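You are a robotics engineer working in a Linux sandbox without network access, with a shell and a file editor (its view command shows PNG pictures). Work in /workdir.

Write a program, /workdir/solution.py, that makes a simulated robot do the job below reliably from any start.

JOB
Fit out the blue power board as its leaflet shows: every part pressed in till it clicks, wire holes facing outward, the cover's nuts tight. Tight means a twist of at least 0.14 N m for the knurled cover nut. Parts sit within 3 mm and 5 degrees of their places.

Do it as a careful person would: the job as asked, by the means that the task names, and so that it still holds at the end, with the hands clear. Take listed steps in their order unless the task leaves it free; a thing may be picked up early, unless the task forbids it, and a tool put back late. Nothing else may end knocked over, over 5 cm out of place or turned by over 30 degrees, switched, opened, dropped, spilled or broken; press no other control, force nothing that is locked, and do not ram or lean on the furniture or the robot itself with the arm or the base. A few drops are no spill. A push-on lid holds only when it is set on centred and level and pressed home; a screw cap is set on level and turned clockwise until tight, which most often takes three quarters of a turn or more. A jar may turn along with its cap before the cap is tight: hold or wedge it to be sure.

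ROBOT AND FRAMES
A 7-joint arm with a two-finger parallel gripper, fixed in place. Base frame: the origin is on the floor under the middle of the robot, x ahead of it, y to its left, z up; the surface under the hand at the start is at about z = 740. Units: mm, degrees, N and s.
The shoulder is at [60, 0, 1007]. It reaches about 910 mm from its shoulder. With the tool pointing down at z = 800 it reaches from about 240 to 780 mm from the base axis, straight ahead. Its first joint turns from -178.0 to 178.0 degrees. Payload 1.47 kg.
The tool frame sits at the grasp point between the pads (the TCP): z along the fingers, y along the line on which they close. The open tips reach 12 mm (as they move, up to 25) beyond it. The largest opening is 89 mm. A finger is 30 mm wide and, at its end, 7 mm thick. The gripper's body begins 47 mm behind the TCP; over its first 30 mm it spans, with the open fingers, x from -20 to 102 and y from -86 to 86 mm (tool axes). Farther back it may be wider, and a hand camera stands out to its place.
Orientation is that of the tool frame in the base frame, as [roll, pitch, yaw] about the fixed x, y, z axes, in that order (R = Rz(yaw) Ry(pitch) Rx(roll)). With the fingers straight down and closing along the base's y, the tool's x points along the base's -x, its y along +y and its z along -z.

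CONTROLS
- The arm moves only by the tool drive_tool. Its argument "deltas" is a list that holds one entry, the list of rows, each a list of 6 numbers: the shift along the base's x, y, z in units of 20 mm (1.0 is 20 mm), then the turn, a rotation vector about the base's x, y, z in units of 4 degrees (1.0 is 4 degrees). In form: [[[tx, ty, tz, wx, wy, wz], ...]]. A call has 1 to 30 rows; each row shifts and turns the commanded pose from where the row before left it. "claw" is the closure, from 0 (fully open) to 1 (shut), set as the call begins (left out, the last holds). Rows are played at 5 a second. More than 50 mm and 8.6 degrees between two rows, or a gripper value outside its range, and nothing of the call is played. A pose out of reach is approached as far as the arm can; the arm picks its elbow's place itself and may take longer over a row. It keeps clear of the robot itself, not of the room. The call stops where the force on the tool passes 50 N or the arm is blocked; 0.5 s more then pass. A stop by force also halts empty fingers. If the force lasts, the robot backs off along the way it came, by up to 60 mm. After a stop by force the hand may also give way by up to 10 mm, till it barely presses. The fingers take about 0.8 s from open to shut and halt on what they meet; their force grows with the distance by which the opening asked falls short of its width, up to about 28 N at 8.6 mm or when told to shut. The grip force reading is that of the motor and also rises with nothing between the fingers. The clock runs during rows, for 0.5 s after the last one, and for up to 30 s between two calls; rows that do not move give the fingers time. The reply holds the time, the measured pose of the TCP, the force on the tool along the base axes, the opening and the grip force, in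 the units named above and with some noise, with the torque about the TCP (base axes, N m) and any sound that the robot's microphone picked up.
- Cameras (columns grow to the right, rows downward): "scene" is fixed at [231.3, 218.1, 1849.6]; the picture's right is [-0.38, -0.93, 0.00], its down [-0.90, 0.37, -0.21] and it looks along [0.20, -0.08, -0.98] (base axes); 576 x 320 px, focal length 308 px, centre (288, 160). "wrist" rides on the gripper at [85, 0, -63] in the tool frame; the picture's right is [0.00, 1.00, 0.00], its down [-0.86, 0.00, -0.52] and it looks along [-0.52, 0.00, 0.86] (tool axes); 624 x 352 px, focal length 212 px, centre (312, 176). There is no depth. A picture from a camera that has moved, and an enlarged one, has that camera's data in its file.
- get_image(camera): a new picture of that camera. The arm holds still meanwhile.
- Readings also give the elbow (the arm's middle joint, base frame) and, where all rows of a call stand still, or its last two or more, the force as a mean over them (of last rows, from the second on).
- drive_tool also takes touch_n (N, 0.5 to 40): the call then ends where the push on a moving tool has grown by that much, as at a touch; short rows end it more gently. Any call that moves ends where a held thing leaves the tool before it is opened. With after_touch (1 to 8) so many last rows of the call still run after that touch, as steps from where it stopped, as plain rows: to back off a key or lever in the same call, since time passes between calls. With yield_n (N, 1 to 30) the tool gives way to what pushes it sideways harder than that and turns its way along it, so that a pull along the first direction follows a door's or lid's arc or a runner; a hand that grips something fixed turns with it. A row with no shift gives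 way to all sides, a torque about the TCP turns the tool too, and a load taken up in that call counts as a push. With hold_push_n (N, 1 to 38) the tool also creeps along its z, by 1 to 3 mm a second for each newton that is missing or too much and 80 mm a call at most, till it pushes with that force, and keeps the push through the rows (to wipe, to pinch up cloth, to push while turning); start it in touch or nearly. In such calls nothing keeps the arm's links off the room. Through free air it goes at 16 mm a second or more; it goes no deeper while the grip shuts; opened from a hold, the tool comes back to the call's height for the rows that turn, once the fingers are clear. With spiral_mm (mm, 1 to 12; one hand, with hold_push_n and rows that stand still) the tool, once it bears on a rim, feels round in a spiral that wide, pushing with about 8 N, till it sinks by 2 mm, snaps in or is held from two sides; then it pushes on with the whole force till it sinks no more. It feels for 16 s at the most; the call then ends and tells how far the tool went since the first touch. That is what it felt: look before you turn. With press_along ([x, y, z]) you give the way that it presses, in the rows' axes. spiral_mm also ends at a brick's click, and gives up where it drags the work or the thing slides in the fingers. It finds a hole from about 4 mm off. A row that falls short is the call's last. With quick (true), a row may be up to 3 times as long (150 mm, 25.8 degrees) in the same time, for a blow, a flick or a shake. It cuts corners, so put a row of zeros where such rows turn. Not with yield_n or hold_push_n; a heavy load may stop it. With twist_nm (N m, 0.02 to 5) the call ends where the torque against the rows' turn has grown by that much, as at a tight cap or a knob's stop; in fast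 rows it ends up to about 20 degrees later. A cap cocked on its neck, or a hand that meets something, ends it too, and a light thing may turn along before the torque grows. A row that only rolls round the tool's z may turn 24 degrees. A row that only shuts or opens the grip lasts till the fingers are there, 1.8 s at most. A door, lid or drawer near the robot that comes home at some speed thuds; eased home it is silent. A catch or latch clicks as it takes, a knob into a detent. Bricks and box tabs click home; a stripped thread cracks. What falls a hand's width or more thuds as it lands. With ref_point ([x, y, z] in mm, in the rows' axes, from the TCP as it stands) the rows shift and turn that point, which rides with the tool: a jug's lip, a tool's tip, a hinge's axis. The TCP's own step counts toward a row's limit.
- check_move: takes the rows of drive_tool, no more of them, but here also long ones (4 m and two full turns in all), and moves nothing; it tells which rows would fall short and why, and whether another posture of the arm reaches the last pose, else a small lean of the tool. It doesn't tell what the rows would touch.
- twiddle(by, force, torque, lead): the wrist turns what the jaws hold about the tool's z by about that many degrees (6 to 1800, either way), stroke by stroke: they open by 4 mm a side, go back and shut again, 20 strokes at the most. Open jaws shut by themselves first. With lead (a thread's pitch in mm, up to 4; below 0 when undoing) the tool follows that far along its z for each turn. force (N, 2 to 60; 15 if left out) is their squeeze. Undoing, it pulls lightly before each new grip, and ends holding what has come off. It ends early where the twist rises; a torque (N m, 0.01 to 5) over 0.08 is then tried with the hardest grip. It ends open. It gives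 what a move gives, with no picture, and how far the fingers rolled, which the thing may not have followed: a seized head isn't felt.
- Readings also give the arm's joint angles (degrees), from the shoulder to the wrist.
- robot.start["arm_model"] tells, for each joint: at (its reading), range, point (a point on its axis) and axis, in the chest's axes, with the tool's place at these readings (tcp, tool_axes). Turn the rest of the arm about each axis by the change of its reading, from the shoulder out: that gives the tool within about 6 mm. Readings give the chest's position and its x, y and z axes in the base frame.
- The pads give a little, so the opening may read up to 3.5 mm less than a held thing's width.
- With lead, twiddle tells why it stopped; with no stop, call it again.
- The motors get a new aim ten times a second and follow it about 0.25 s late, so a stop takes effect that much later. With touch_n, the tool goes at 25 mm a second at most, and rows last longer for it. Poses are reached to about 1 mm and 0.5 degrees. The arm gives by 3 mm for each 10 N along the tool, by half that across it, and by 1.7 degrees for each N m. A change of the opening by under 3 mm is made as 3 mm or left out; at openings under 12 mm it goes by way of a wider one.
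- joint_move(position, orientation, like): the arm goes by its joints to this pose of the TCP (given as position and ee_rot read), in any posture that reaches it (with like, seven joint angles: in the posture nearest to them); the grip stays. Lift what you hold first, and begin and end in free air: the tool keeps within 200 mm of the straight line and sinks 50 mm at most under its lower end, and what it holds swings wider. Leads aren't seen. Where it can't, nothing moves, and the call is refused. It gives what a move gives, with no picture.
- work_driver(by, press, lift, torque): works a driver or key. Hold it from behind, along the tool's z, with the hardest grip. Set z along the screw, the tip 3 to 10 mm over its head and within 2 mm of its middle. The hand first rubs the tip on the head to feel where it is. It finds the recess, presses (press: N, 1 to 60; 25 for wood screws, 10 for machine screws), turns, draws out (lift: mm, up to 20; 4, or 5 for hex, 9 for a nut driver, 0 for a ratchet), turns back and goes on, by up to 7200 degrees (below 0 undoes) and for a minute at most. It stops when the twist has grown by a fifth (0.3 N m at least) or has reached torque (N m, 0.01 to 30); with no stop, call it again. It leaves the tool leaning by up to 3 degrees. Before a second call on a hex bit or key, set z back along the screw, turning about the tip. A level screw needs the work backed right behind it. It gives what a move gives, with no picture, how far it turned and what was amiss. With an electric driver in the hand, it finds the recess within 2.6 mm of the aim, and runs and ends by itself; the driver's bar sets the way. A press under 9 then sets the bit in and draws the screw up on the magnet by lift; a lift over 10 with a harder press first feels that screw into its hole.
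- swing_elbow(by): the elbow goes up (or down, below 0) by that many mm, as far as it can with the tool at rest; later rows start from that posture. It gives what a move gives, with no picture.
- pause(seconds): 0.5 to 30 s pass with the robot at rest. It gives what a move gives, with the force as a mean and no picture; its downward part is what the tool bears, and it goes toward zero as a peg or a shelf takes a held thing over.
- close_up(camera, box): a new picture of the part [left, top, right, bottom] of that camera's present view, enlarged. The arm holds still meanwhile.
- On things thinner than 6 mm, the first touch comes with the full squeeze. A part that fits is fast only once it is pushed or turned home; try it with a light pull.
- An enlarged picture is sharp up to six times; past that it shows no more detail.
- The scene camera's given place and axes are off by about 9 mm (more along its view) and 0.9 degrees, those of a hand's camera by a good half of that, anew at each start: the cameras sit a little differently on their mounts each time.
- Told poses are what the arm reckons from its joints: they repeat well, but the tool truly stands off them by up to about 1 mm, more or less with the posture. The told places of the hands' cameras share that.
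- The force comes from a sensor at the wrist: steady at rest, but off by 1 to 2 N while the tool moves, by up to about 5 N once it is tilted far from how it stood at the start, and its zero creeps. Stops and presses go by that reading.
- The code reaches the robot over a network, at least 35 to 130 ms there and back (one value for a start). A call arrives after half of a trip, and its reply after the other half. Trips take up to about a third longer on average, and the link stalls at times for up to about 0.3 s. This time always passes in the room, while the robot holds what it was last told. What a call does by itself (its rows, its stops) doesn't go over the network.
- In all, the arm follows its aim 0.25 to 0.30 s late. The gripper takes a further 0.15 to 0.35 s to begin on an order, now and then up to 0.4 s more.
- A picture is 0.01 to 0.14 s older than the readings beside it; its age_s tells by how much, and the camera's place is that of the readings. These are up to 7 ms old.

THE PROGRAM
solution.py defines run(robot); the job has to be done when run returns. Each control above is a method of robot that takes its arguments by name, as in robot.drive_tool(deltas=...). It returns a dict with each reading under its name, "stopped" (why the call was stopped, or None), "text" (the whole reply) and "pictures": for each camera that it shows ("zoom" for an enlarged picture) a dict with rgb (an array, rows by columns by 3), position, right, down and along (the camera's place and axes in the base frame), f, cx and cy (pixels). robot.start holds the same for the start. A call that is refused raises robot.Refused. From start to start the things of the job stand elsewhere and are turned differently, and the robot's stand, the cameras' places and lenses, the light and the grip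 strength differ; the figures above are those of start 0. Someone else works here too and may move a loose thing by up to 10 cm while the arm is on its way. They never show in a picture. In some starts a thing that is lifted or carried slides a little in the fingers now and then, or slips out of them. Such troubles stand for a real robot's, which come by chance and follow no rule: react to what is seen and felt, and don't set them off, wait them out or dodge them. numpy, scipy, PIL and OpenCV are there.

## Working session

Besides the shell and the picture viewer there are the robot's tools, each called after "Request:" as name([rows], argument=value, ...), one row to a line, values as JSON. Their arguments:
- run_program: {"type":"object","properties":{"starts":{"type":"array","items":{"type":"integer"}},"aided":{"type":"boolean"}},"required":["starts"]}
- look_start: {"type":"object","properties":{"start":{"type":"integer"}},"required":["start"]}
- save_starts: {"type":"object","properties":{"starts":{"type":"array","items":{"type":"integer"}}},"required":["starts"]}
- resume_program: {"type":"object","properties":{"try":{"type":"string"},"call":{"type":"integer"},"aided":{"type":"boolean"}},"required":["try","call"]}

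Start 0 reads:
clock: 0.0
position: [486.4, -220.4, 995.3]
ee_rot: [-180.0, 0.0, 180.0]
wrist_force: [0.0, 0.0, 0.0]
ft_torque: [0.0, 0.0, 0.0]
grip_width: 88.8
gripper_force: 0.1
joint angles: [-26.0, 1.0, -1.4, 111.1, 0.0, 67.9, 152.6]
elbow: [111.0, -26.0, 1299.0]
chest position: [-0.1, -0.1, 1007.1]
chest axes: [[1.0, 0.0004, 0.0], [-0.0004, 1.0, 0.0], [0.0, 0.0, 1.0]]
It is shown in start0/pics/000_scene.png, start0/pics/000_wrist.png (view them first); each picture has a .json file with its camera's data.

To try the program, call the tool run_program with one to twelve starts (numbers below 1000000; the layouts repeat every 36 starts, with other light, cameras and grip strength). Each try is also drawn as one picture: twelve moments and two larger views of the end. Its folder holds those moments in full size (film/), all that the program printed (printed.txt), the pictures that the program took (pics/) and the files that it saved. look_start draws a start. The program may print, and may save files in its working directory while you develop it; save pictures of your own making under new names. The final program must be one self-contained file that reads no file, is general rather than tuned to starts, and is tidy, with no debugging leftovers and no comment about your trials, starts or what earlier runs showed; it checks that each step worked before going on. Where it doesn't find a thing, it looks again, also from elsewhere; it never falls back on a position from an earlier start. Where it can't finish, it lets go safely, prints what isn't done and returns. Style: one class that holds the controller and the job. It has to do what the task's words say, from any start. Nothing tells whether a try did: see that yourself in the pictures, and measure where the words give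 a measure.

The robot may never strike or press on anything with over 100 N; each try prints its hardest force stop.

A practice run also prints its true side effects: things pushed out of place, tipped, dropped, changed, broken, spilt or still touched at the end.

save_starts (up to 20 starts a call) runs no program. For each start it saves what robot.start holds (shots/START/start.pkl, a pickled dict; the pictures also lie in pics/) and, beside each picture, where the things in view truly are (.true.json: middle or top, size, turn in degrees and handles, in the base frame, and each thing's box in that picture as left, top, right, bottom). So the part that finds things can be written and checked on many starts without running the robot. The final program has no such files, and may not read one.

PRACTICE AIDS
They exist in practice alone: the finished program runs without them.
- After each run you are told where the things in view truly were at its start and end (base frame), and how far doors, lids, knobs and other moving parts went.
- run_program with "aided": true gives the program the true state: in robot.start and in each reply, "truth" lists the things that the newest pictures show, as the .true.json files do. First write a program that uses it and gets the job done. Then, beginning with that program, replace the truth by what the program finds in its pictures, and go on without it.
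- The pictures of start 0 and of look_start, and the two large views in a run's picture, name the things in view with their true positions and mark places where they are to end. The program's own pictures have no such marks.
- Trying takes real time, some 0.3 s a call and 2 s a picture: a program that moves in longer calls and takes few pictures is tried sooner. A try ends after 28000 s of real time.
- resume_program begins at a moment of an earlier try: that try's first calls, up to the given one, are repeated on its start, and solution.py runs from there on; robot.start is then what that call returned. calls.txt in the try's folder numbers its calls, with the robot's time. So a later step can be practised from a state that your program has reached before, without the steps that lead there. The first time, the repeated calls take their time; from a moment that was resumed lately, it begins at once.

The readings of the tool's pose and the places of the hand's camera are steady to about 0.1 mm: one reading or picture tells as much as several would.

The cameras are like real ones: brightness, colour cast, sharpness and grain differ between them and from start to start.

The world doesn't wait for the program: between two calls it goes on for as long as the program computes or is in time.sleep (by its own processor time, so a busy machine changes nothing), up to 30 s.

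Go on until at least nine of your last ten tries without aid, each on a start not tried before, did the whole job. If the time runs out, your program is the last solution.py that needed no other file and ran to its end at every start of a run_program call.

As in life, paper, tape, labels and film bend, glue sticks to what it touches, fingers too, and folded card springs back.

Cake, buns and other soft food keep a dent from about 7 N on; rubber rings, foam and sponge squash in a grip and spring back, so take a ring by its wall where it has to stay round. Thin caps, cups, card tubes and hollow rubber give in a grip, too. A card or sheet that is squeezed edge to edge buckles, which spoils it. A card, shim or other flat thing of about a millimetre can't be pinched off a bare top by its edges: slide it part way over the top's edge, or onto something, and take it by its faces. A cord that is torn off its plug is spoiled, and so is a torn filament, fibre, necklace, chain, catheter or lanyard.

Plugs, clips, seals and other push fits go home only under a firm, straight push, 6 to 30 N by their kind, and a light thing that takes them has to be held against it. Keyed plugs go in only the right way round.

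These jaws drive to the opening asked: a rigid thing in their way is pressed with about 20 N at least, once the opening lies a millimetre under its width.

```bash
cd /workdir; ls -laR . | head -50; cat start0/pics/*.json; nproc; free -g; python3 -c "import cv2, scipy, numpy; print(cv2.__version__, scipy.__version__, numpy.__version__)"
```

```text
.:
total 16
drwxr-xr-x  4 agent agent 4096 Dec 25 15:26 .
drwxr-xr-x 22 root  root  4096 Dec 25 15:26 ..
drwxr-xr-x  2 agent agent 4096 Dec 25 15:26 pics
drwxr-xr-x  3 agent agent 4096 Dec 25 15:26 start0

./pics:
total 8
drwxr-xr-x 2 agent agent 4096 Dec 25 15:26 .
drwxr-xr-x 4 agent agent 4096 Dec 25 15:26 ..

./start0:
total 12
drwxr-xr-x 3 agent agent 4096 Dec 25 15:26 .
drwxr-xr-x 4 agent agent 4096 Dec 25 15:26 ..
drwxr-xr-x 2 agent agent 4096 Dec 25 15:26 pics

./start0/pics:
total 672
drwxr-xr-x 2 agent agent   4096 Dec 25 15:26 .
drwxr-xr-x 3 agent agent   4096 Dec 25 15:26 ..
-rw-r--r-- 1 agent agent    197 Jan  1  1970 000_scene.json
-rw-r--r-- 1 agent agent 344459 Jan  1  1970 000_scene.png
-rw-r--r-- 1 agent agent    192 Jan  1  1970 000_wrist.json
-rw-r--r-- 1 agent agent 320023 Jan  1  1970 000_wrist.png
{"position": [231.3, 218.1, 1849.6], "right": [-0.3791, -0.9254, 0.0], "down": [-0.9046, 0.3706, -0.2109], "along": [0.1951, -0.0799, -0.9775], "f": 307.9, "cx": 288.0, "cy": 160.0, "age_s": 0.106}{"position": [400.7, -220.1, 1058.4], "right": [-0.0014, 1.0, -0.0], "down": [0.8558, 0.0012, 0.5174], "along": [0.5174, 0.0006, -0.8558], "f": 212.1, "cx": 312.0, "cy": 176.0, "age_s": 0.084}2
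               total        used        free      shared  buff/cache   available
Mem:               3           0           3           0           0           3
Swap:              0           0           0
4.12.0 1.16.1 2.3.5
```

View /workdir/start0/pics/000_scene.png

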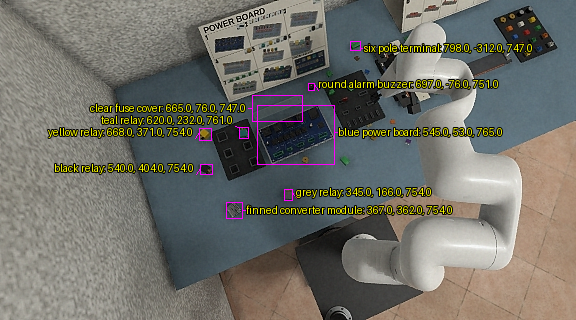

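View /workdir/start0/pics/000_wrist.png

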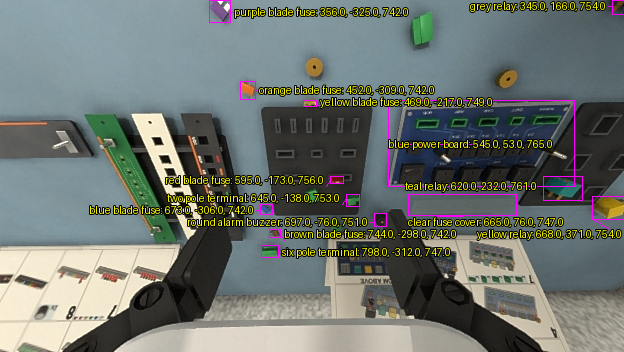

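Request:
save_starts(starts=[0,1,2,3,4,5,6,7,8,9,10,11,12,13,14,15,16,17,18,19])

```text
shots/0: start.pkl, pics/000_scene.true.json, pics/000_wrist.true.json
shots/1: start.pkl, pics/000_scene.true.json, pics/000_wrist.true.json
shots/2: start.pkl, pics/000_scene.true.json, pics/000_wrist.true.json
shots/3: start.pkl, pics/000_scene.true.json, pics/000_wrist.true.json
shots/4: start.pkl, pics/000_scene.true.json, pics/000_wrist.true.json
shots/5: start.pkl, pics/000_scene.true.json, pics/000_wrist.true.json
shots/6: start.pkl, pics/000_scene.true.json, pics/000_wrist.true.json
shots/7: start.pkl, pics/000_scene.true.json, pics/000_wrist.true.json
shots/8: start.pkl, pics/000_scene.true.json, pics/000_wrist.true.json
shots/9: start.pkl, pics/000_scene.true.json, pics/000_wrist.true.json
shots/10: start.pkl, pics/000_scene.true.json, pics/000_wrist.true.json
shots/11: start.pkl, pics/000_scene.true.json, pics/000_wrist.true.json
shots/12: start.pkl, pics/000_scene.true.json, pics/000_wrist.true.json
shots/13: start.pkl, pics/000_scene.true.json, pics/000_wrist.true.json
shots/14: start.pkl, pics/000_scene.true.json, pics/000_wrist.true.json
shots/15: start.pkl, pics/000_scene.true.json, pics/000_wrist.true.json
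shots/16: start.pkl, pics/000_scene.true.json, pics/000_wrist.true.json
shots/17: start.pkl, pics/000_scene.true.json, pics/000_wrist.true.json
shots/18: start.pkl, pics/000_scene.true.json, pics/000_wrist.true.json
shots/19: start.pkl, pics/000_scene.true.json, pics/000_wrist.true.json
```

Request:
look_start(start=1)

```text
clock: 0.0
position: [462.5, 20.9, 981.5]
ee_rot: [-180.0, 0.0, -179.9]
wrist_force: [0.0, 0.0, 0.0]
ft_torque: [0.0, 0.0, 0.0]
grip_width: 88.8
gripper_force: 0.0
joint angles: [90.1, 61.3, -114.9, 123.7, 52.8, 92.4, 139.1]
elbow: [107.0, 246.0, 1166.7]
chest position: [0.0, -0.1, 1006.9]
chest axes: [[1.0, 0.0004, 0.0], [-0.0004, 1.0, 0.0], [0.0, 0.0, 1.0]]
pictures: runs/002_start1/pics/000_scene.png, runs/002_start1/pics/000_wrist.png
```

```bash
cd /workdir; ls shots/0/pics; cat shots/0/pics/000_scene.true.json; echo; cat shots/0/pics/000_wrist.true.json; python3 -c "
import pickle
d=pickle.load(open('shots/0/start.pkl','rb'))
for k,v in d.items():
    if k!='pictures': print(k,v)
"
```

```text
000_scene.json
000_scene.png
000_scene.true.json
000_wrist.json
000_wrist.png
000_wrist.true.json
{"time_s": 0.0, "things": [{"name": "blue power board", "centre": [545.0, 53.0, 765.0], "size": [256.0, 146.0, 50.0], "yaw": -89.0, "tilt": 0, "foot_top_z": [740.0, 790.0], "box": [257, 105, 334, 164]}, {"name": "clear fuse cover", "centre": [665.0, 76.0, 747.0], "size": [194.0, 34.0, 15.0], "yaw": -89.0, "tilt": 0, "foot_top_z": [740.0, 755.0], "box": [252, 95, 302, 121]}, {"name": "black relay", "centre": [540.0, 404.0, 754.0], "size": [28.0, 28.0, 36.0], "yaw": -136.0, "tilt": 90, "foot_top_z": [740.0, 768.0], "box": [200, 164, 212, 174]}, {"name": "grey relay", "centre": [345.0, 166.0, 754.0], "size": [28.0, 28.0, 36.0], "yaw": -28.0, "tilt": 90, "foot_top_z":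 [740.0, 768.0], "box": [284, 189, 292, 200]}, {"name": "yellow relay", "centre": [668.0, 371.0, 754.0], "size": [28.0, 28.0, 36.0], "yaw": 118.0, "tilt": 90, "foot_top_z": [740.0, 768.0], "box": [199, 128, 211, 140]}, {"name": "teal relay", "centre": [620.0, 232.0, 761.0], "size": [28.0, 28.0, 36.0], "yaw": 169.0, "tilt": 95, "foot_top_z": [746.0, 777.0], "box": [239, 127, 248, 138]}, {"name": "purple blade fuse", "centre": [356.0, -325.0, 742.0], "size": [5.0, 19.0, 19.0], "yaw": 132.0, "tilt": 87, "foot_top_z": [739.0, 746.0]}, {"name": "orange blade fuse", "centre": [452.0, -309.0, 742.0], "size": [5.0, 19.0, 19.0], "yaw": -26.0, "tilt": 87, "foot_top_z": [739.0, 746.0]}, {"name": "brown blade fuse", "centre": [744.0, -298.0, 742.0], "size": [5.0, 19.0, 19.0], "yaw": -75.0, "tilt": 87, "foot_top_z": [739.0, 746.0]}, {"name": "red blade fuse", "centre": [595.0, -173.0, 756.0], "size": [5.0, 19.0, 19.0], "yaw": -12.0, "tilt": 19, "foot_top_z": [745.0, 768.0]}, {"name": "blue blade fuse", "centre": [673.0, -306.0, 742.0], "size": [5.0, 19.0, 19.0], "yaw": 130.0, "tilt": 87, "foot_top_z": [739.0, 746.0]}, {"name": "yellow blade fuse", "centre": [469.0, -217.0, 749.0], "size": [5.0, 19.0, 19.0], "yaw": -178.0, "tilt": 180, "foot_top_z": [740.0, 759.0]}, {"name": "finned converter module", "centre": [367.0, 362.0, 754.0], "size": [40.0, 40.0, 28.0], "yaw": -167.0, "tilt": 0, "foot_top_z": [740.0, 768.0], "box": [226, 202, 242, 218]}, {"name": "round alarm buzzer", "centre": [697.0, -76.0, 751.0], "size": [24.0, 24.0, 21.0], "yaw": -34.0, "tilt": 0, "foot_top_z": [740.0, 761.0], "box": [308, 83, 314, 90]}, {"name": "six pole terminal", "centre": [798.0, -312.0, 747.0], "size": [34.0, 15.0, 22.0], "yaw": -86.0, "tilt": 90, "foot_top_z": [740.0, 755.0], "box": [350, 41, 360,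 50]}, {"name": "two pole terminal", "centre": [645.0, -138.0, 753.0], "size": [14.0, 15.0, 22.0], "yaw": 113.0, "tilt": 90, "foot_top_z": [746.0, 760.0]}]}
{"time_s": 0.0, "things": [{"name": "blue power board", "centre": [545.0, 53.0, 765.0], "size": [256.0, 146.0, 50.0], "yaw": -89.0, "tilt": 0, "foot_top_z": [740.0, 790.0], "box": [388, 100, 574, 186]}, {"name": "clear fuse cover", "centre": [665.0, 76.0, 747.0], "size": [194.0, 34.0, 15.0], "yaw": -89.0, "tilt": 0, "foot_top_z": [740.0, 755.0], "box": [408, 194, 516, 215]}, {"name": "black relay", "centre": [540.0, 404.0, 754.0], "size": [28.0, 28.0, 36.0], "yaw": -136.0, "tilt": 90, "foot_top_z": [740.0, 768.0]}, {"name": "grey relay", "centre": [345.0, 166.0, 754.0], "size": [28.0, 28.0, 36.0], "yaw": -28.0, "tilt": 90, "foot_top_z": [740.0, 768.0], "box": [612, 0, 624, 14]}, {"name": "yellow relay", "centre": [668.0, 371.0, 754.0], "size": [28.0, 28.0, 36.0], "yaw": 118.0, "tilt": 90, "foot_top_z": [740.0, 768.0], "box": [592, 196, 624, 219]}, {"name": "teal relay", "centre": [620.0, 232.0, 761.0], "size": [28.0, 28.0, 36.0], "yaw": 169.0, "tilt": 95, "foot_top_z": [746.0, 777.0], "box": [543, 176, 582, 200]}, {"name": "purple blade fuse", "centre": [356.0, -325.0, 742.0], "size": [5.0, 19.0, 19.0], "yaw": 132.0, "tilt": 87, "foot_top_z": [739.0, 746.0], "box": [209, 0, 230, 22]}, {"name": "orange blade fuse", "centre": [452.0, -309.0, 742.0], "size": [5.0, 19.0, 19.0], "yaw": -26.0, "tilt": 87, "foot_top_z": [739.0, 746.0], "box": [240, 81, 255, 99]}, {"name": "brown blade fuse", "centre": [744.0, -298.0, 742.0], "size": [5.0, 19.0, 19.0], "yaw": -75.0, "tilt": 87, "foot_top_z": [739.0, 746.0], "box": [269, 229, 280, 237]}, {"name": "red blade fuse", "centre": [595.0, -173.0, 756.0], "size": [5.0, 19.0, 19.0], "yaw":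 -12.0, "tilt": 19, "foot_top_z": [745.0, 768.0], "box": [330, 176, 343, 183]}, {"name": "blue blade fuse", "centre": [673.0, -306.0, 742.0], "size": [5.0, 19.0, 19.0], "yaw": 130.0, "tilt": 87, "foot_top_z": [739.0, 746.0], "box": [260, 204, 272, 214]}, {"name": "yellow blade fuse", "centre": [469.0, -217.0, 749.0], "size": [5.0, 19.0, 19.0], "yaw": -178.0, "tilt": 180, "foot_top_z": [740.0, 759.0], "box": [303, 100, 316, 106]}, {"name": "finned converter module", "centre": [367.0, 362.0, 754.0], "size": [40.0, 40.0, 28.0], "yaw": -167.0, "tilt": 0, "foot_top_z": [740.0, 768.0]}, {"name": "round alarm buzzer", "centre": [697.0, -76.0, 751.0], "size": [24.0, 24.0, 21.0], "yaw": -34.0, "tilt": 0, "foot_top_z": [740.0, 761.0], "box": [374, 213, 386, 226]}, {"name": "six pole terminal", "centre": [798.0, -312.0, 747.0], "size": [34.0, 15.0, 22.0], "yaw": -86.0, "tilt": 90, "foot_top_z": [740.0, 755.0], "box": [261, 245, 278, 257]}, {"name": "two pole terminal", "centre": [645.0, -138.0, 753.0], "size": [14.0, 15.0, 22.0], "yaw": 113.0, "tilt": 90, "foot_top_z": [746.0, 760.0], "box": [346, 194, 359, 206]}]}stopped None
text clock: 0.0
position: [486.4, -220.4, 995.3]
ee_rot: [-180.0, 0.0, 180.0]
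wrist_force: [0.0, 0.0, 0.0]
ft_torque: [0.0, 0.0, 0.0]
grip_width: 88.8
gripper_force: 0.1
joint angles: [-26.0, 1.0, -1.4, 111.1, 0.0, 67.9, 152.6]
elbow: [111.0, -26.0, 1299.0]
chest position: [-0.1, -0.1, 1007.1]
chest axes: [[1.0, 0.0004, 0.0], [-0.0004, 1.0, 0.0], [0.0, 0.0, 1.0]]
clock 0.0
position [486.4, -220.4, 995.3]
ee_rot [-180.0, 0.0, 180.0]
wrist_force [0.0, 0.0, 0.0]
ft_torque [0.0, 0.0, 0.0]
grip_width 88.8
gripper_force 0.1
joint angles [-26.0, 1.0, -1.4, 111.1, 0.0, 67.9, 152.6]
elbow [111.0, -26.0, 1299.0]
chest position [-0.1, -0.1, 1007.1]
chest axes [[1.0, 0.0004, 0.0], [-0.0004, 1.0, 0.0], [0.0, 0.0, 1.0]]
arm_model {'at': [-26.01, 0.95, -1.37, 111.15, 0.04, 67.88, 152.62], 'range': [[-175.0, 175.0], [-116.0, 118.0], [-175.0, 175.0], [-3.0, 181.0], [-175.0, 175.0], [-95.0, 178.0], [-175.0, 175.0]], 'point': [[60.0, 0.0, 0.0], [60.0, 0.0, 0.0], [64.4, -2.1, 293.0], [111.0, -26.3, 292.1], [418.7, -185.6, 235.1], [418.7, -185.6, 235.1], [486.2, -220.6, 138.1]], 'axis': [[0.0, 0.0, 1.0], [0.4386, 0.8987, 0.0], [0.0149, -0.0073, 0.9999], [0.4599, 0.888, -0.0004], [0.8227, -0.4262, -0.3762], [0.4601, 0.8879, 0.0002], [0.0005, 0.0, -1.0]], 'slides': [False, False, False, False, False, False, False], 'tcp': [486.3, -220.6, -11.7], 'tool_axes': [[-1.0, 0.0003, -0.0005], [0.0003, 1.0, 0.0], [0.0005, 0.0, -1.0]]}
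```

View /workdir/runs/002_start1/pics/000_scene.png

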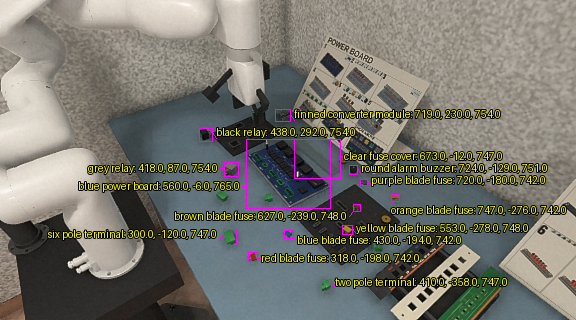

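View /workdir/runs/002_start1/pics/000_wrist.png

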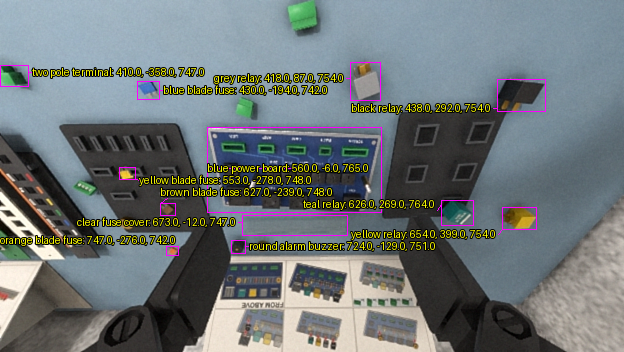

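```bash
cd /workdir; python3 - <<'E'
import json,pickle
for s in range(20):
    d=json.load(open(f'shots/{s}/pics/000_scene.true.json'))
    w=json.load(open(f'shots/{s}/pics/000_wrist.true.json'))
    st=pickle.load(open(f'shots/{s}/start.pkl','rb'))
    print('---',s,st['position'],st['ee_rot'],st['joint angles'],st['chest position'],st['pictures']['scene']['position'],st['pictures']['scene']['f'],st['pictures']['wrist']['f'])
    T={t['name']:t for t in d['things']+w['things']}
    if s<8:
      for t in T.values(): print('  ',t['name'],t['centre'],t['size'],t['yaw'],t['tilt'],t['foot_top_z'])
    else:
      t=T['blue power board'];print('  ',t['name'],t['centre'],t['size'],t['yaw'],t['tilt'],t['foot_top_z'], len(T))
E
```

```text
--- 0 [486.4, -220.4, 995.3] [-180.0, 0.0, 180.0] [-26.0, 1.0, -1.4, 111.1, 0.0, 67.9, 152.6] [-0.1, -0.1, 1007.1] [ 231.3  218.1 1849.6] 307.9 212.1
   blue power board [545.0, 53.0, 765.0] [256.0, 146.0, 50.0] -89.0 0 [740.0, 790.0]
   clear fuse cover [665.0, 76.0, 747.0] [194.0, 34.0, 15.0] -89.0 0 [740.0, 755.0]
   black relay [540.0, 404.0, 754.0] [28.0, 28.0, 36.0] -136.0 90 [740.0, 768.0]
   grey relay [345.0, 166.0, 754.0] [28.0, 28.0, 36.0] -28.0 90 [740.0, 768.0]
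   yellow relay [668.0, 371.0, 754.0] [28.0, 28.0, 36.0] 118.0 90 [740.0, 768.0]
   teal relay [620.0, 232.0, 761.0] [28.0, 28.0, 36.0] 169.0 95 [746.0, 777.0]
   purple blade fuse [356.0, -325.0, 742.0] [5.0, 19.0, 19.0] 132.0 87 [739.0, 746.0]
   orange blade fuse [452.0, -309.0, 742.0] [5.0, 19.0, 19.0] -26.0 87 [739.0, 746.0]
   brown blade fuse [744.0, -298.0, 742.0] [5.0, 19.0, 19.0] -75.0 87 [739.0, 746.0]
   red blade fuse [595.0, -173.0, 756.0] [5.0, 19.0, 19.0] -12.0 19 [745.0, 768.0]
   blue blade fuse [673.0, -306.0, 742.0] [5.0, 19.0, 19.0] 130.0 87 [739.0, 746.0]
   yellow blade fuse [469.0, -217.0, 749.0] [5.0, 19.0, 19.0] -178.0 180 [740.0, 759.0]
   finned converter module [367.0, 362.0, 754.0] [40.0, 40.0, 28.0] -167.0 0 [740.0, 768.0]
   round alarm buzzer [697.0, -76.0, 751.0] [24.0, 24.0, 21.0] -34.0 0 [740.0, 761.0]
   six pole terminal [798.0, -312.0, 747.0] [34.0, 15.0, 22.0] -86.0 90 [740.0, 755.0]
   two pole terminal [645.0, -138.0, 753.0] [14.0, 15.0, 22.0] 113.0 90 [746.0, 760.0]
--- 1 [462.5, 20.9, 981.5] [-180.0, 0.0, -179.9] [90.1, 61.3, -114.9, 123.7, 52.8, 92.4, 139.1] [0.0, -0.1, 1006.9] [ 133.6 -572.4 1430.5] 329.0 212.1
   blue power board [560.0, -6.0, 765.0] [256.0, 146.0, 50.0] -93.0 0 [740.0, 790.0]
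   clear fuse cover [673.0, -12.0, 747.0] [194.0, 34.0, 15.0] -90.0 0 [740.0, 755.0]
   black relay [438.0, 292.0, 754.0] [28.0, 28.0, 36.0] 172.0 90 [740.0, 768.0]
   grey relay [418.0, 87.0, 754.0] [28.0, 28.0, 36.0] -159.0 90 [740.0, 768.0]
   yellow relay [654.0, 399.0, 754.0] [28.0, 28.0, 36.0] -87.0 90 [740.0, 768.0]
   teal relay [626.0, 269.0, 764.0] [28.0, 28.0, 36.0] 157.0 0 [746.0, 782.0]
   purple blade fuse [720.0, -180.0, 742.0] [5.0, 19.0, 19.0] 140.0 87 [739.0, 746.0]
   orange blade fuse [747.0, -276.0, 742.0] [5.0, 19.0, 19.0] -131.0 87 [739.0, 746.0]
   brown blade fuse [627.0, -239.0, 748.0] [5.0, 19.0, 19.0] -143.0 87 [745.0, 752.0]
   red blade fuse [318.0, -198.0, 742.0] [5.0, 19.0, 19.0] 162.0 87 [739.0, 746.0]
   blue blade fuse [430.0, -194.0, 742.0] [5.0, 19.0, 19.0] 15.0 87 [739.0, 746.0]
   yellow blade fuse [553.0, -278.0, 748.0] [5.0, 19.0, 19.0] -169.0 87 [745.0, 752.0]
   finned converter module [719.0, 230.0, 754.0] [40.0, 40.0, 28.0] -177.0 0 [740.0, 768.0]
   round alarm buzzer [724.0, -129.0, 751.0] [24.0, 24.0, 21.0] -110.0 0 [740.0, 761.0]
   six pole terminal [300.0, -120.0, 747.0] [34.0, 15.0, 22.0] 81.0 90 [740.0, 755.0]
   two pole terminal [410.0, -358.0, 747.0] [14.0, 15.0, 22.0] -165.0 90 [740.0, 754.0]
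--- 2 [480.0, 233.4, 993.0] [180.0, -0.1, -180.0] [23.3, 1.2, 5.8, 111.3, -0.1, 67.6, -150.9] [0.1, -0.1, 1007.0] [ 245.1 -675.1 1433.3] 321.0 212.1
   blue power board [534.0, -25.0, 765.0] [256.0, 146.0, 50.0] -89.0 0 [740.0, 790.0]
   clear fuse cover [679.0, 8.0, 747.0] [194.0, 34.0, 15.0] -89.0 0 [740.0, 755.0]
   black relay [739.0, 114.0, 754.0] [28.0, 28.0, 36.0] 101.0 90 [740.0, 768.0]
   grey relay [669.0, 142.0, 760.0] [28.0, 28.0, 36.0] -67.0 90 [746.0, 774.0]
   yellow relay [490.0, 281.0, 760.0] [28.0, 28.0, 36.0] 92.0 102 [740.0, 780.0]
   teal relay [685.0, 206.0, 760.0] [28.0, 28.0, 36.0] 2.0 110 [740.0, 780.0]
   purple blade fuse [415.0, -47.0, 742.0] [5.0, 19.0, 19.0] 119.0 87 [739.0, 746.0]
   orange blade fuse [737.0, -170.0, 742.0] [5.0, 19.0, 19.0] 109.0 87 [739.0, 746.0]
   brown blade fuse [307.0, -168.0, 742.0] [5.0, 19.0, 19.0] 128.0 87 [739.0, 746.0]
   red blade fuse [524.0, -282.0, 748.0] [5.0, 19.0, 19.0] 93.0 87 [745.0, 752.0]
   blue blade fuse [664.0, -156.0, 742.0] [5.0, 19.0, 19.0] -42.0 87 [739.0, 746.0]
   yellow blade fuse [313.0, -98.0, 742.0] [5.0, 19.0, 19.0] 125.0 87 [739.0, 746.0]
   finned converter module [723.0, 280.0, 754.0] [40.0, 40.0, 28.0] -34.0 0 [740.0, 768.0]
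   round alarm buzzer [392.0, 162.0, 751.0] [24.0, 24.0, 21.0] -7.0 0 [740.0, 761.0]
   six pole terminal [703.0, -154.0, 747.0] [34.0, 15.0, 22.0] 13.0 90 [740.0, 755.0]
   two pole terminal [681.0, -269.0, 753.0] [14.0, 15.0, 22.0] -81.0 90 [746.0, 760.0]
--- 3 [453.7, -89.9, 989.7] [179.9, -0.1, -179.8] [-100.1, -50.6, 65.4, 123.5, 44.8, 85.4, 129.2] [-0.0, 0.1, 1007.1] [ 155.9 -732.3 1380. ] 403.7 212.1
   blue power board [371.0, 48.0, 765.0] [256.0, 146.0, 50.0] -84.0 0 [740.0, 790.0]
   clear fuse cover [618.0, -42.0, 747.0] [194.0, 34.0, 15.0] -82.0 0 [740.0, 755.0]
   black relay [431.0, 322.0, 754.0] [28.0, 28.0, 36.0] 139.0 90 [740.0, 768.0]
   grey relay [706.0, 78.0, 754.0] [28.0, 28.0, 36.0] 170.0 90 [740.0, 768.0]
   yellow relay [716.0, 164.0, 754.0] [28.0, 28.0, 36.0] 163.0 90 [740.0, 768.0]
   teal relay [623.0, 107.0, 754.0] [28.0, 28.0, 36.0] -32.0 90 [740.0, 768.0]
   purple blade fuse [532.0, 22.0, 742.0] [5.0, 19.0, 19.0] 54.0 87 [739.0, 746.0]
   orange blade fuse [698.0, -175.0, 746.0] [5.0, 19.0, 19.0] 0.0 98 [740.0, 752.0]
   brown blade fuse [524.0, -215.0, 748.0] [5.0, 19.0, 19.0] -165.0 87 [745.0, 752.0]
   red blade fuse [562.0, -334.0, 748.0] [5.0, 19.0, 19.0] 178.0 87 [745.0, 752.0]
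   blue blade fuse [428.0, -159.0, 742.0] [5.0, 19.0, 19.0] 7.0 87 [739.0, 746.0]
   yellow blade fuse [532.0, -130.0, 742.0] [5.0, 19.0, 19.0] -78.0 87 [739.0, 746.0]
   finned converter module [735.0, 254.0, 754.0] [40.0, 40.0, 28.0] -97.0 0 [740.0, 768.0]
   round alarm buzzer [716.0, 6.0, 751.0] [24.0, 24.0, 21.0] 78.0 0 [740.0, 761.0]
   six pole terminal [414.0, -294.0, 747.0] [34.0, 15.0, 22.0] 132.0 90 [740.0, 755.0]
   two pole terminal [379.0, -231.0, 747.0] [14.0, 15.0, 22.0] -113.0 90 [740.0, 754.0]
--- 4 [289.5, 281.4, 994.1] [-180.0, 0.0, -179.9] [50.3, -21.6, 0.4, 133.9, 0.2, 67.8, -129.4] [-0.0, -0.0, 1006.8] [ 341.7 -438.4 1536.1] 364.0 212.1
   blue power board [602.0, 193.0, 765.0] [256.0, 146.0, 50.0] -90.0 0 [740.0, 790.0]
   clear fuse cover [714.0, 176.0, 747.0] [194.0, 34.0, 15.0] -93.0 0 [740.0, 755.0]
   black relay [552.0, 382.0, 760.0] [28.0, 28.0, 36.0] -95.0 90 [746.0, 774.0]
   grey relay [792.0, 444.0, 754.0] [28.0, 28.0, 36.0] 34.0 90 [740.0, 768.0]
   yellow relay [534.0, 462.0, 760.0] [28.0, 28.0, 36.0] 165.0 90 [746.0, 774.0]
   teal relay [778.0, 226.0, 754.0] [28.0, 28.0, 36.0] 148.0 90 [740.0, 768.0]
   purple blade fuse [755.0, -45.0, 742.0] [5.0, 19.0, 19.0] -136.0 87 [739.0, 746.0]
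   orange blade fuse [493.0, 136.0, 742.0] [5.0, 19.0, 19.0] -72.0 87 [739.0, 746.0]
   brown blade fuse [828.0, -57.0, 742.0] [5.0, 19.0, 19.0] 62.0 87 [739.0, 746.0]
   red blade fuse [461.0, -113.0, 742.0] [5.0, 19.0, 19.0] -39.0 87 [739.0, 746.0]
   blue blade fuse [498.0, 24.0, 742.0] [5.0, 19.0, 19.0] -80.0 87 [739.0, 746.0]
   yellow blade fuse [758.0, -109.0, 742.0] [5.0, 19.0, 19.0] -159.0 87 [739.0, 746.0]
   finned converter module [469.0, 317.0, 754.0] [40.0, 40.0, 28.0] 94.0 0 [740.0, 768.0]
   round alarm buzzer [666.0, 489.0, 756.0] [24.0, 24.0, 21.0] -69.0 29 [740.0, 771.0]
   six pole terminal [718.0, -94.0, 753.0] [34.0, 15.0, 22.0] 28.0 90 [746.0, 761.0]
   two pole terminal [627.0, -173.0, 747.0] [14.0, 15.0, 22.0] -91.0 90 [740.0, 754.0]
--- 5 [481.7, -28.1, 1087.7] [180.0, 0.0, 180.0] [83.3, -37.8, -62.5, 106.5, -33.0, 92.7, -155.1] [0.2, -0.0, 1007.0] [ 355.3 -592.4 1631.9] 318.5 212.1
   blue power board [439.0, -11.0, 765.0] [256.0, 146.0, 50.0] -30.0 0 [740.0, 790.0]
   clear fuse cover [639.0, -51.0, 747.0] [194.0, 34.0, 15.0] 91.0 0 [740.0, 755.0]
   black relay [696.0, 267.0, 758.0] [28.0, 28.0, 36.0] 8.0 180 [740.0, 776.0]
   grey relay [572.0, 339.0, 754.0] [28.0, 28.0, 36.0] 129.0 90 [740.0, 768.0]
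   yellow relay [687.0, 366.0, 754.0] [28.0, 28.0, 36.0] -147.0 90 [740.0, 768.0]
   teal relay [746.0, 295.0, 754.0] [28.0, 28.0, 36.0] 122.0 90 [740.0, 768.0]
   purple blade fuse [682.0, -181.0, 742.0] [5.0, 19.0, 19.0] 180.0 87 [739.0, 746.0]
   orange blade fuse [274.0, -214.0, 742.0] [5.0, 19.0, 19.0] 178.0 87 [739.0, 746.0]
   brown blade fuse [669.0, -329.0, 748.0] [5.0, 19.0, 19.0] 37.0 87 [745.0, 752.0]
   red blade fuse [589.0, -259.0, 748.0] [5.0, 19.0, 19.0] -127.0 87 [745.0, 752.0]
   blue blade fuse [375.0, -296.0, 742.0] [5.0, 19.0, 19.0] 166.0 87 [739.0, 746.0]
   yellow blade fuse [441.0, -347.0, 742.0] [5.0, 19.0, 19.0] 10.0 87 [739.0, 746.0]
   finned converter module [319.0, 198.0, 754.0] [40.0, 40.0, 28.0] 95.0 0 [740.0, 768.0]
   round alarm buzzer [706.0, 119.0, 751.0] [24.0, 24.0, 21.0] 151.0 0 [740.0, 761.0]
   six pole terminal [529.0, -370.0, 747.0] [34.0, 15.0, 22.0] 28.0 90 [740.0, 755.0]
   two pole terminal [698.0, 66.0, 747.0] [14.0, 15.0, 22.0] -85.0 90 [740.0, 754.0]
--- 6 [459.1, -62.0, 1058.2] [-179.9, 0.0, -179.8] [-95.9, -46.6, 59.9, 114.1, 39.0, 92.9, 136.2] [0.1, 0.0, 1007.1] [ 129.6 -670.1 1357.4] 408.4 212.1
   blue power board [544.0, -21.0, 765.0] [256.0, 146.0, 50.0] -93.0 0 [740.0, 790.0]
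   clear fuse cover [688.0, -14.0, 747.0] [194.0, 34.0, 15.0] -88.0 0 [740.0, 755.0]
   black relay [488.0, 210.0, 760.0] [28.0, 28.0, 36.0] 82.0 90 [746.0, 774.0]
   grey relay [655.0, 195.0, 760.0] [28.0, 28.0, 36.0] -4.0 90 [746.0, 774.0]
   yellow relay [631.0, 362.0, 754.0] [28.0, 28.0, 36.0] -34.0 90 [740.0, 768.0]
   teal relay [543.0, 305.0, 754.0] [28.0, 28.0, 36.0] 83.0 91 [740.0, 769.0]
   purple blade fuse [670.0, -319.0, 748.0] [5.0, 19.0, 19.0] 87.0 87 [745.0, 752.0]
   orange blade fuse [542.0, -211.0, 758.0] [5.0, 19.0, 19.0] -73.0 0 [748.0, 767.0]
   brown blade fuse [402.0, 26.0, 742.0] [5.0, 19.0, 19.0] 29.0 87 [739.0, 746.0]
   red blade fuse [626.0, -338.0, 748.0] [5.0, 19.0, 19.0] -82.0 87 [745.0, 752.0]
   blue blade fuse [684.0, -273.0, 748.0] [5.0, 19.0, 19.0] -83.0 87 [745.0, 752.0]
   yellow blade fuse [643.0, -376.0, 742.0] [5.0, 19.0, 19.0] -158.0 87 [739.0, 746.0]
   finned converter module [724.0, 139.0, 754.0] [40.0, 40.0, 28.0] -151.0 0 [740.0, 768.0]
   round alarm buzzer [702.0, 293.0, 751.0] [24.0, 24.0, 21.0] 74.0 0 [740.0, 761.0]
   six pole terminal [569.0, -296.0, 755.0] [34.0, 15.0, 22.0] 79.0 97 [746.0, 763.0]
   two pole terminal [616.0, -304.0, 753.0] [14.0, 15.0, 22.0] -136.0 90 [746.0, 760.0]
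--- 7 [447.2, -119.9, 1026.4] [-180.0, 0.0, -179.9] [-102.7, -46.3, 62.3, 118.8, 39.8, 87.7, 128.1] [0.1, 0.1, 1007.0] [ 207.  -701.2 1347.6] 343.0 212.1
   blue power board [540.0, -1.0, 765.0] [256.0, 146.0, 50.0] -91.0 0 [740.0, 790.0]
   clear fuse cover [653.0, 10.0, 747.0] [194.0, 34.0, 15.0] -89.0 0 [740.0, 755.0]
   black relay [728.0, 155.0, 754.0] [28.0, 28.0, 36.0] 69.0 90 [740.0, 768.0]
   grey relay [531.0, 205.0, 761.0] [28.0, 28.0, 36.0] -20.0 93 [746.0, 776.0]
   yellow relay [711.0, 64.0, 754.0] [28.0, 28.0, 36.0] 83.0 90 [740.0, 768.0]
   teal relay [421.0, 187.0, 754.0] [28.0, 28.0, 36.0] -24.0 90 [740.0, 768.0]
   purple blade fuse [353.0, -51.0, 742.0] [5.0, 19.0, 19.0] 125.0 87 [739.0, 746.0]
   orange blade fuse [665.0, -364.0, 742.0] [5.0, 19.0, 19.0] 30.0 87 [739.0, 746.0]
   brown blade fuse [437.0, -1.0, 742.0] [5.0, 19.0, 19.0] 20.0 87 [739.0, 746.0]
   red blade fuse [601.0, -330.0, 748.0] [5.0, 19.0, 19.0] -87.0 87 [745.0, 752.0]
   blue blade fuse [452.0, -359.0, 742.0] [5.0, 19.0, 19.0] -40.0 87 [739.0, 746.0]
   yellow blade fuse [677.0, -142.0, 742.0] [5.0, 19.0, 19.0] -47.0 87 [739.0, 746.0]
   finned converter module [745.0, 340.0, 754.0] [40.0, 40.0, 28.0] 85.0 0 [740.0, 768.0]
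   round alarm buzzer [727.0, -43.0, 751.0] [24.0, 24.0, 21.0] 84.0 0 [740.0, 761.0]
   six pole terminal [614.0, -176.0, 753.0] [34.0, 15.0, 22.0] -23.0 90 [746.0, 761.0]
   two pole terminal [344.0, -305.0, 747.0] [14.0, 15.0, 22.0] -62.0 90 [740.0, 754.0]
--- 8 [462.4, 21.6, 1006.5] [180.0, 0.0, -179.9] [87.9, 62.7, -117.7, 120.2, 52.4, 97.3, 138.3] [-0.2, -0.0, 1007.1] [ 145.9 -723.  1438. ] 345.9 212.1
   blue power board [548.0, -12.0, 765.0] [256.0, 146.0, 50.0] -90.0 0 [740.0, 790.0] 16
--- 9 [354.6, 96.1, 1039.9] [180.0, 0.0, 180.0] [70.7, -45.0, -37.0, 133.6, -25.3, 85.6, -135.2] [-0.0, -0.1, 1007.0] [ 186.1 -629.2 1499.4] 395.2 212.1
   blue power board [543.0, 44.0, 765.0] [256.0, 146.0, 50.0] -92.0 0 [740.0, 790.0] 16
--- 10 [425.7, -322.4, 1049.1] [179.9, 0.1, 179.9] [-38.4, 1.6, -3.1, 101.6, 0.2, 76.8, 138.5] [0.0, -0.1, 1006.9] [ -76.6 -560.3 1389.1] 419.9 212.1
   blue power board [548.0, -12.0, 765.0] [256.0, 146.0, 50.0] -90.0 0 [740.0, 790.0] 16
--- 11 [379.4, -353.2, 1031.0] [-180.0, 0.1, -179.9] [-45.8, -0.6, -2.1, 107.0, 0.0, 73.5, 132.0] [-0.0, 0.1, 1007.0] [ 336.4 -818.9 1249. ] 379.1 212.1
   blue power board [546.0, -10.0, 765.0] [256.0, 146.0, 50.0] -92.0 0 [740.0, 790.0] 16
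--- 12 [291.9, 408.6, 1077.6] [180.0, 0.0, -179.9] [59.7, -1.7, 0.7, 100.7, 0.0, 81.0, -119.7] [-0.0, 0.1, 1006.8] [ -29.  -376.6 1483.8] 439.6 212.1
   blue power board [404.0, 143.0, 765.0] [256.0, 146.0, 50.0] 2.0 0 [740.0, 790.0] 16
--- 13 [462.3, -25.1, 995.1] [-180.0, 0.0, -179.9] [82.2, 62.4, -116.5, 121.8, 52.8, 95.3, 131.9] [-0.0, -0.1, 1007.0] [ 116.  -654.3 1378.4] 354.9 212.1
   blue power board [548.0, -12.0, 765.0] [256.0, 146.0, 50.0] -90.0 0 [740.0, 790.0] 16
--- 14 [469.1, -216.4, 1026.3] [180.0, 0.0, -180.0] [-27.6, -3.0, -0.3, 110.6, 0.0, 72.5, 152.1] [0.1, 0.2, 1007.2] [ 303.9 -668.6 1416.6] 375.0 212.1
   blue power board [466.0, 94.0, 765.0] [256.0, 146.0, 50.0] -171.0 0 [740.0, 790.0] 16
--- 15 [415.2, -162.5, 1048.8] [180.0, 0.0, 180.0] [-31.0, -17.3, 5.5, 121.1, 1.7, 76.2, 153.8] [0.1, 0.1, 1006.9] [ 141.8 -572.7 1498.5] 439.6 212.1
   blue power board [598.0, 88.0, 765.0] [256.0, 146.0, 50.0] -90.0 0 [740.0, 790.0] 16
--- 16 [456.7, 73.1, 1006.1] [180.0, 0.0, -180.0] [92.5, -43.2, -63.2, 122.3, -38.0, 82.6, -137.0] [-0.0, -0.2, 1007.1] [ 136.4  526.7 1632.2] 393.0 212.1
   blue power board [548.0, 88.0, 765.0] [256.0, 146.0, 50.0] -90.0 0 [740.0, 790.0] 16
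--- 17 [381.9, -34.3, 1085.2] [-180.0, 0.0, -179.9] [70.8, -54.8, -44.6, 122.1, -35.8, 100.8, -146.5] [-0.2, -0.2, 1007.1] [ 226.6 -505.3 1563.4] 394.0 212.1
   blue power board [543.0, 128.0, 765.0] [256.0, 146.0, 50.0] -90.0 0 [740.0, 790.0] 16
--- 18 [461.3, 45.1, 1035.9] [-180.0, 0.1, -180.0] [89.6, -43.7, -60.9, 118.2, -37.3, 87.3, -140.8] [0.1, 0.0, 1006.9] [ 177.8 -524.1 1426.9] 439.6 212.1
   blue power board [548.0, 88.0, 765.0] [256.0, 146.0, 50.0] -90.0 0 [740.0, 790.0] 16
--- 19 [434.0, -310.8, 1026.3] [-180.0, 0.0, -179.9] [-36.4, 1.5, -3.4, 105.4, 0.1, 73.1, 140.1] [-0.1, 0.1, 1007.1] [ 272.4  548.1 1665.3] 367.9 212.1
   blue power board [537.0, 92.0, 765.0] [256.0, 146.0, 50.0] -84.0 0 [740.0, 790.0] 16
```

```bash
cd /workdir; python3 - <<'E'
from PIL import Image
for cam in ['scene','wrist']:
  for k in range(2):
    ims=[Image.open(f'shots/{s}/pics/000_{cam}.png') for s in range(k*9,k*9+9)]
    w,h=ims[0].size
    M=Image.new('RGB',(w*3,h*3))
    for i,im in enumerate(ims): M.paste(im,((i%3)*w,(i//3)*h))
    M.save(f'pics/m_{cam}{k}.png')
E
```

```text
(no output)
```

View /workdir/pics/m_scene0.png

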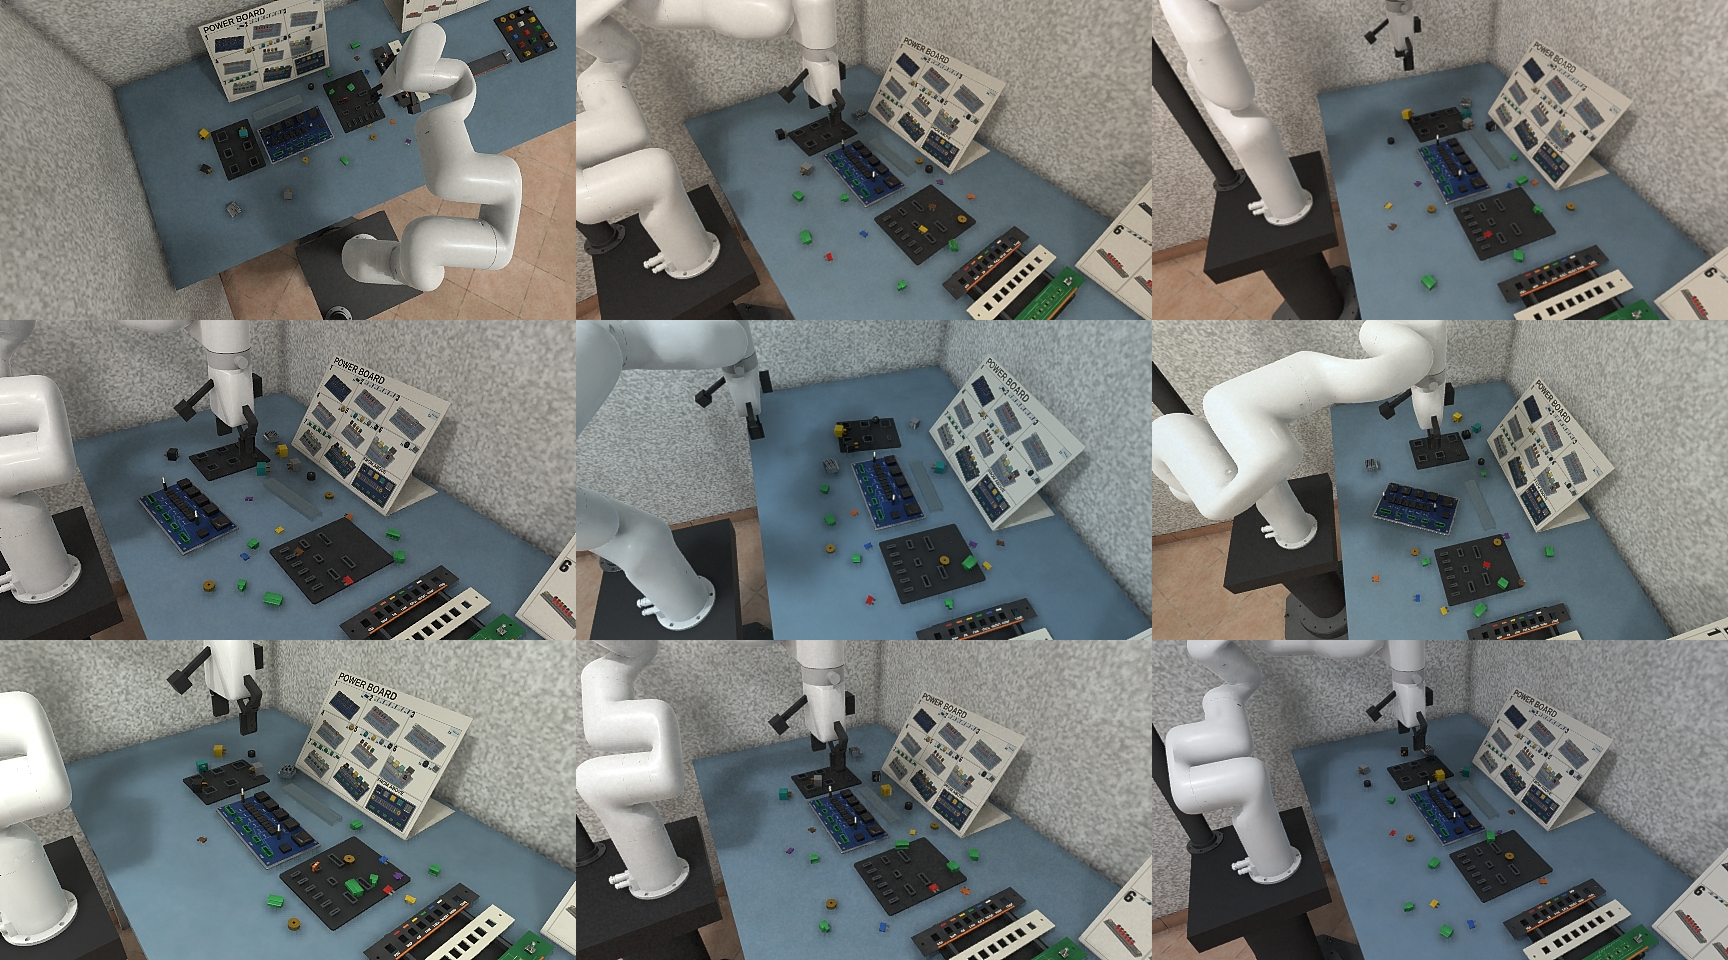

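View /workdir/pics/m_wrist0.png

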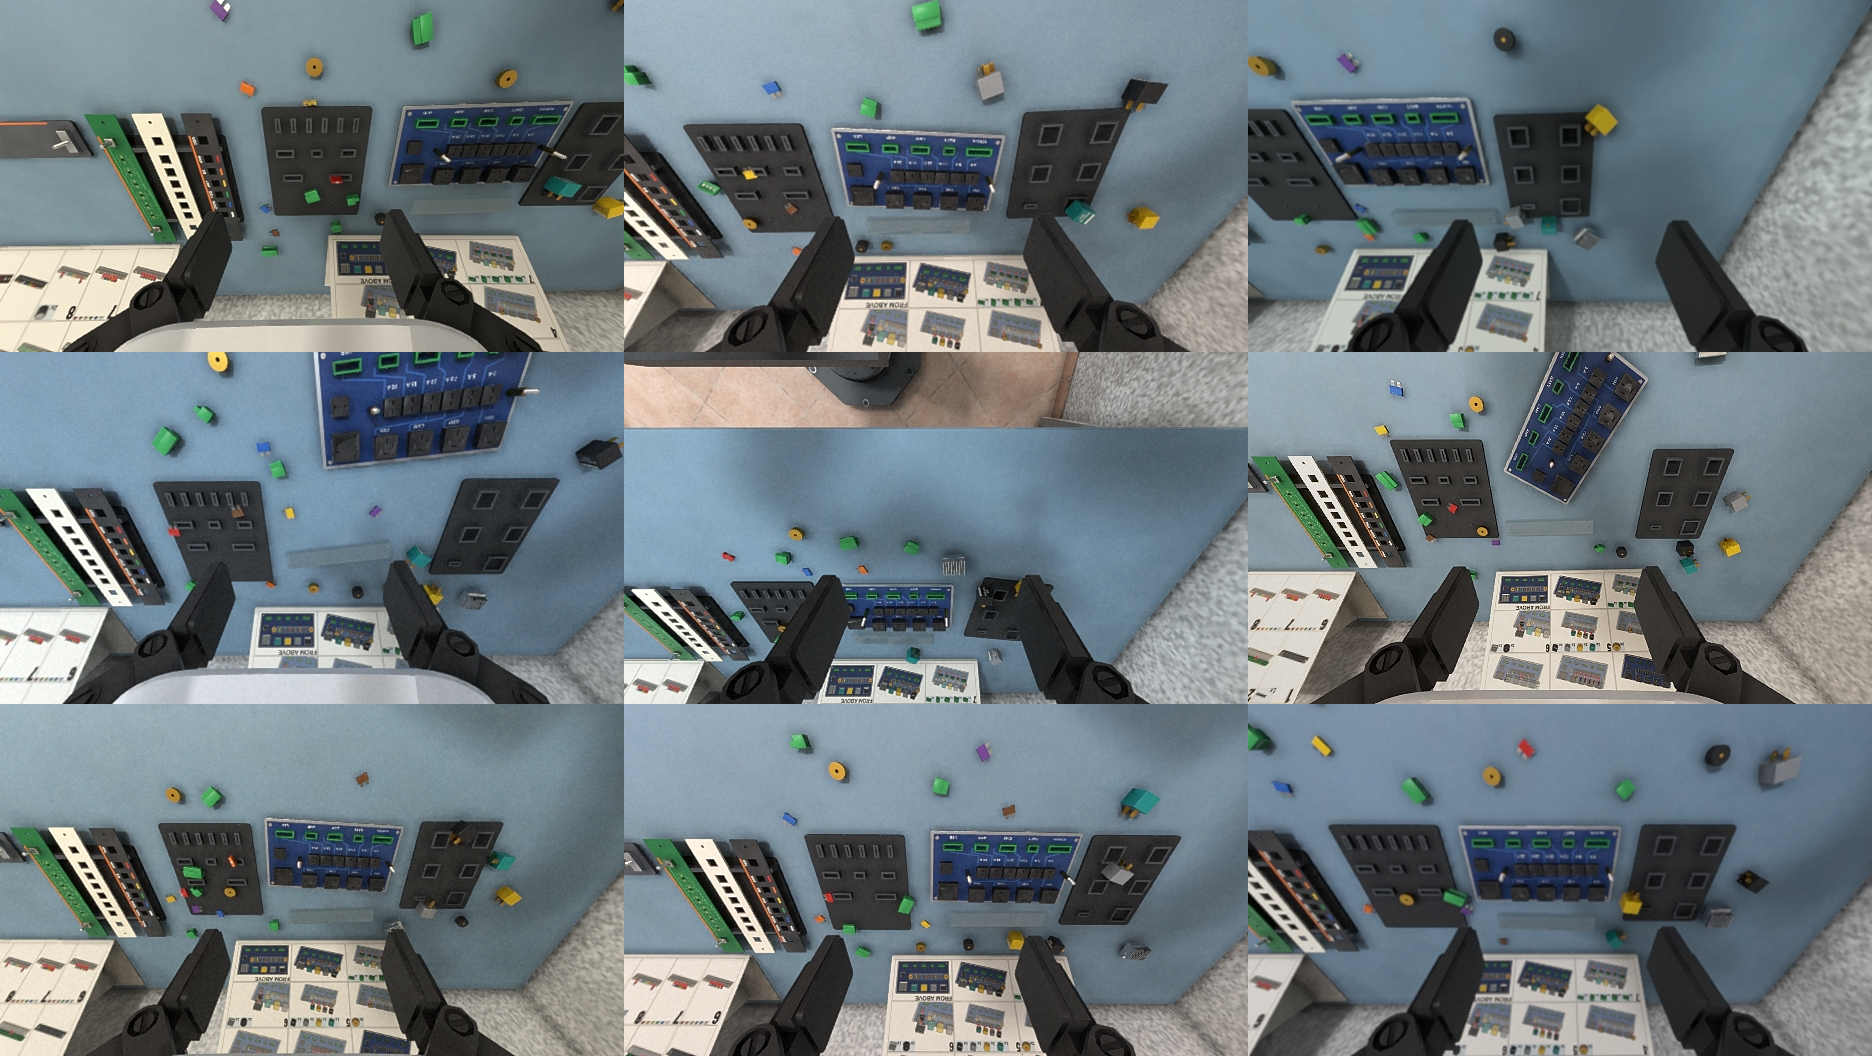

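Request:
save_starts(starts=[20,21,22,23,24,25,26,27,28,29,30,31,32,33,34,35])

```text
shots/20: start.pkl, pics/000_scene.true.json, pics/000_wrist.true.json
shots/21: start.pkl, pics/000_scene.true.json, pics/000_wrist.true.json
shots/22: start.pkl, pics/000_scene.true.json, pics/000_wrist.true.json
shots/23: start.pkl, pics/000_scene.true.json, pics/000_wrist.true.json
shots/24: start.pkl, pics/000_scene.true.json, pics/000_wrist.true.json
shots/25: start.pkl, pics/000_scene.true.json, pics/000_wrist.true.json
shots/26: start.pkl, pics/000_scene.true.json, pics/000_wrist.true.json
shots/27: start.pkl, pics/000_scene.true.json, pics/000_wrist.true.json
shots/28: start.pkl, pics/000_scene.true.json, pics/000_wrist.true.json
shots/29: start.pkl, pics/000_scene.true.json, pics/000_wrist.true.json
shots/30: start.pkl, pics/000_scene.true.json, pics/000_wrist.true.json
shots/31: start.pkl, pics/000_scene.true.json, pics/000_wrist.true.json
shots/32: start.pkl, pics/000_scene.true.json, pics/000_wrist.true.json
shots/33: start.pkl, pics/000_scene.true.json, pics/000_wrist.true.json
shots/34: start.pkl, pics/000_scene.true.json, pics/000_wrist.true.json
shots/35: start.pkl, pics/000_scene.true.json, pics/000_wrist.true.json
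```

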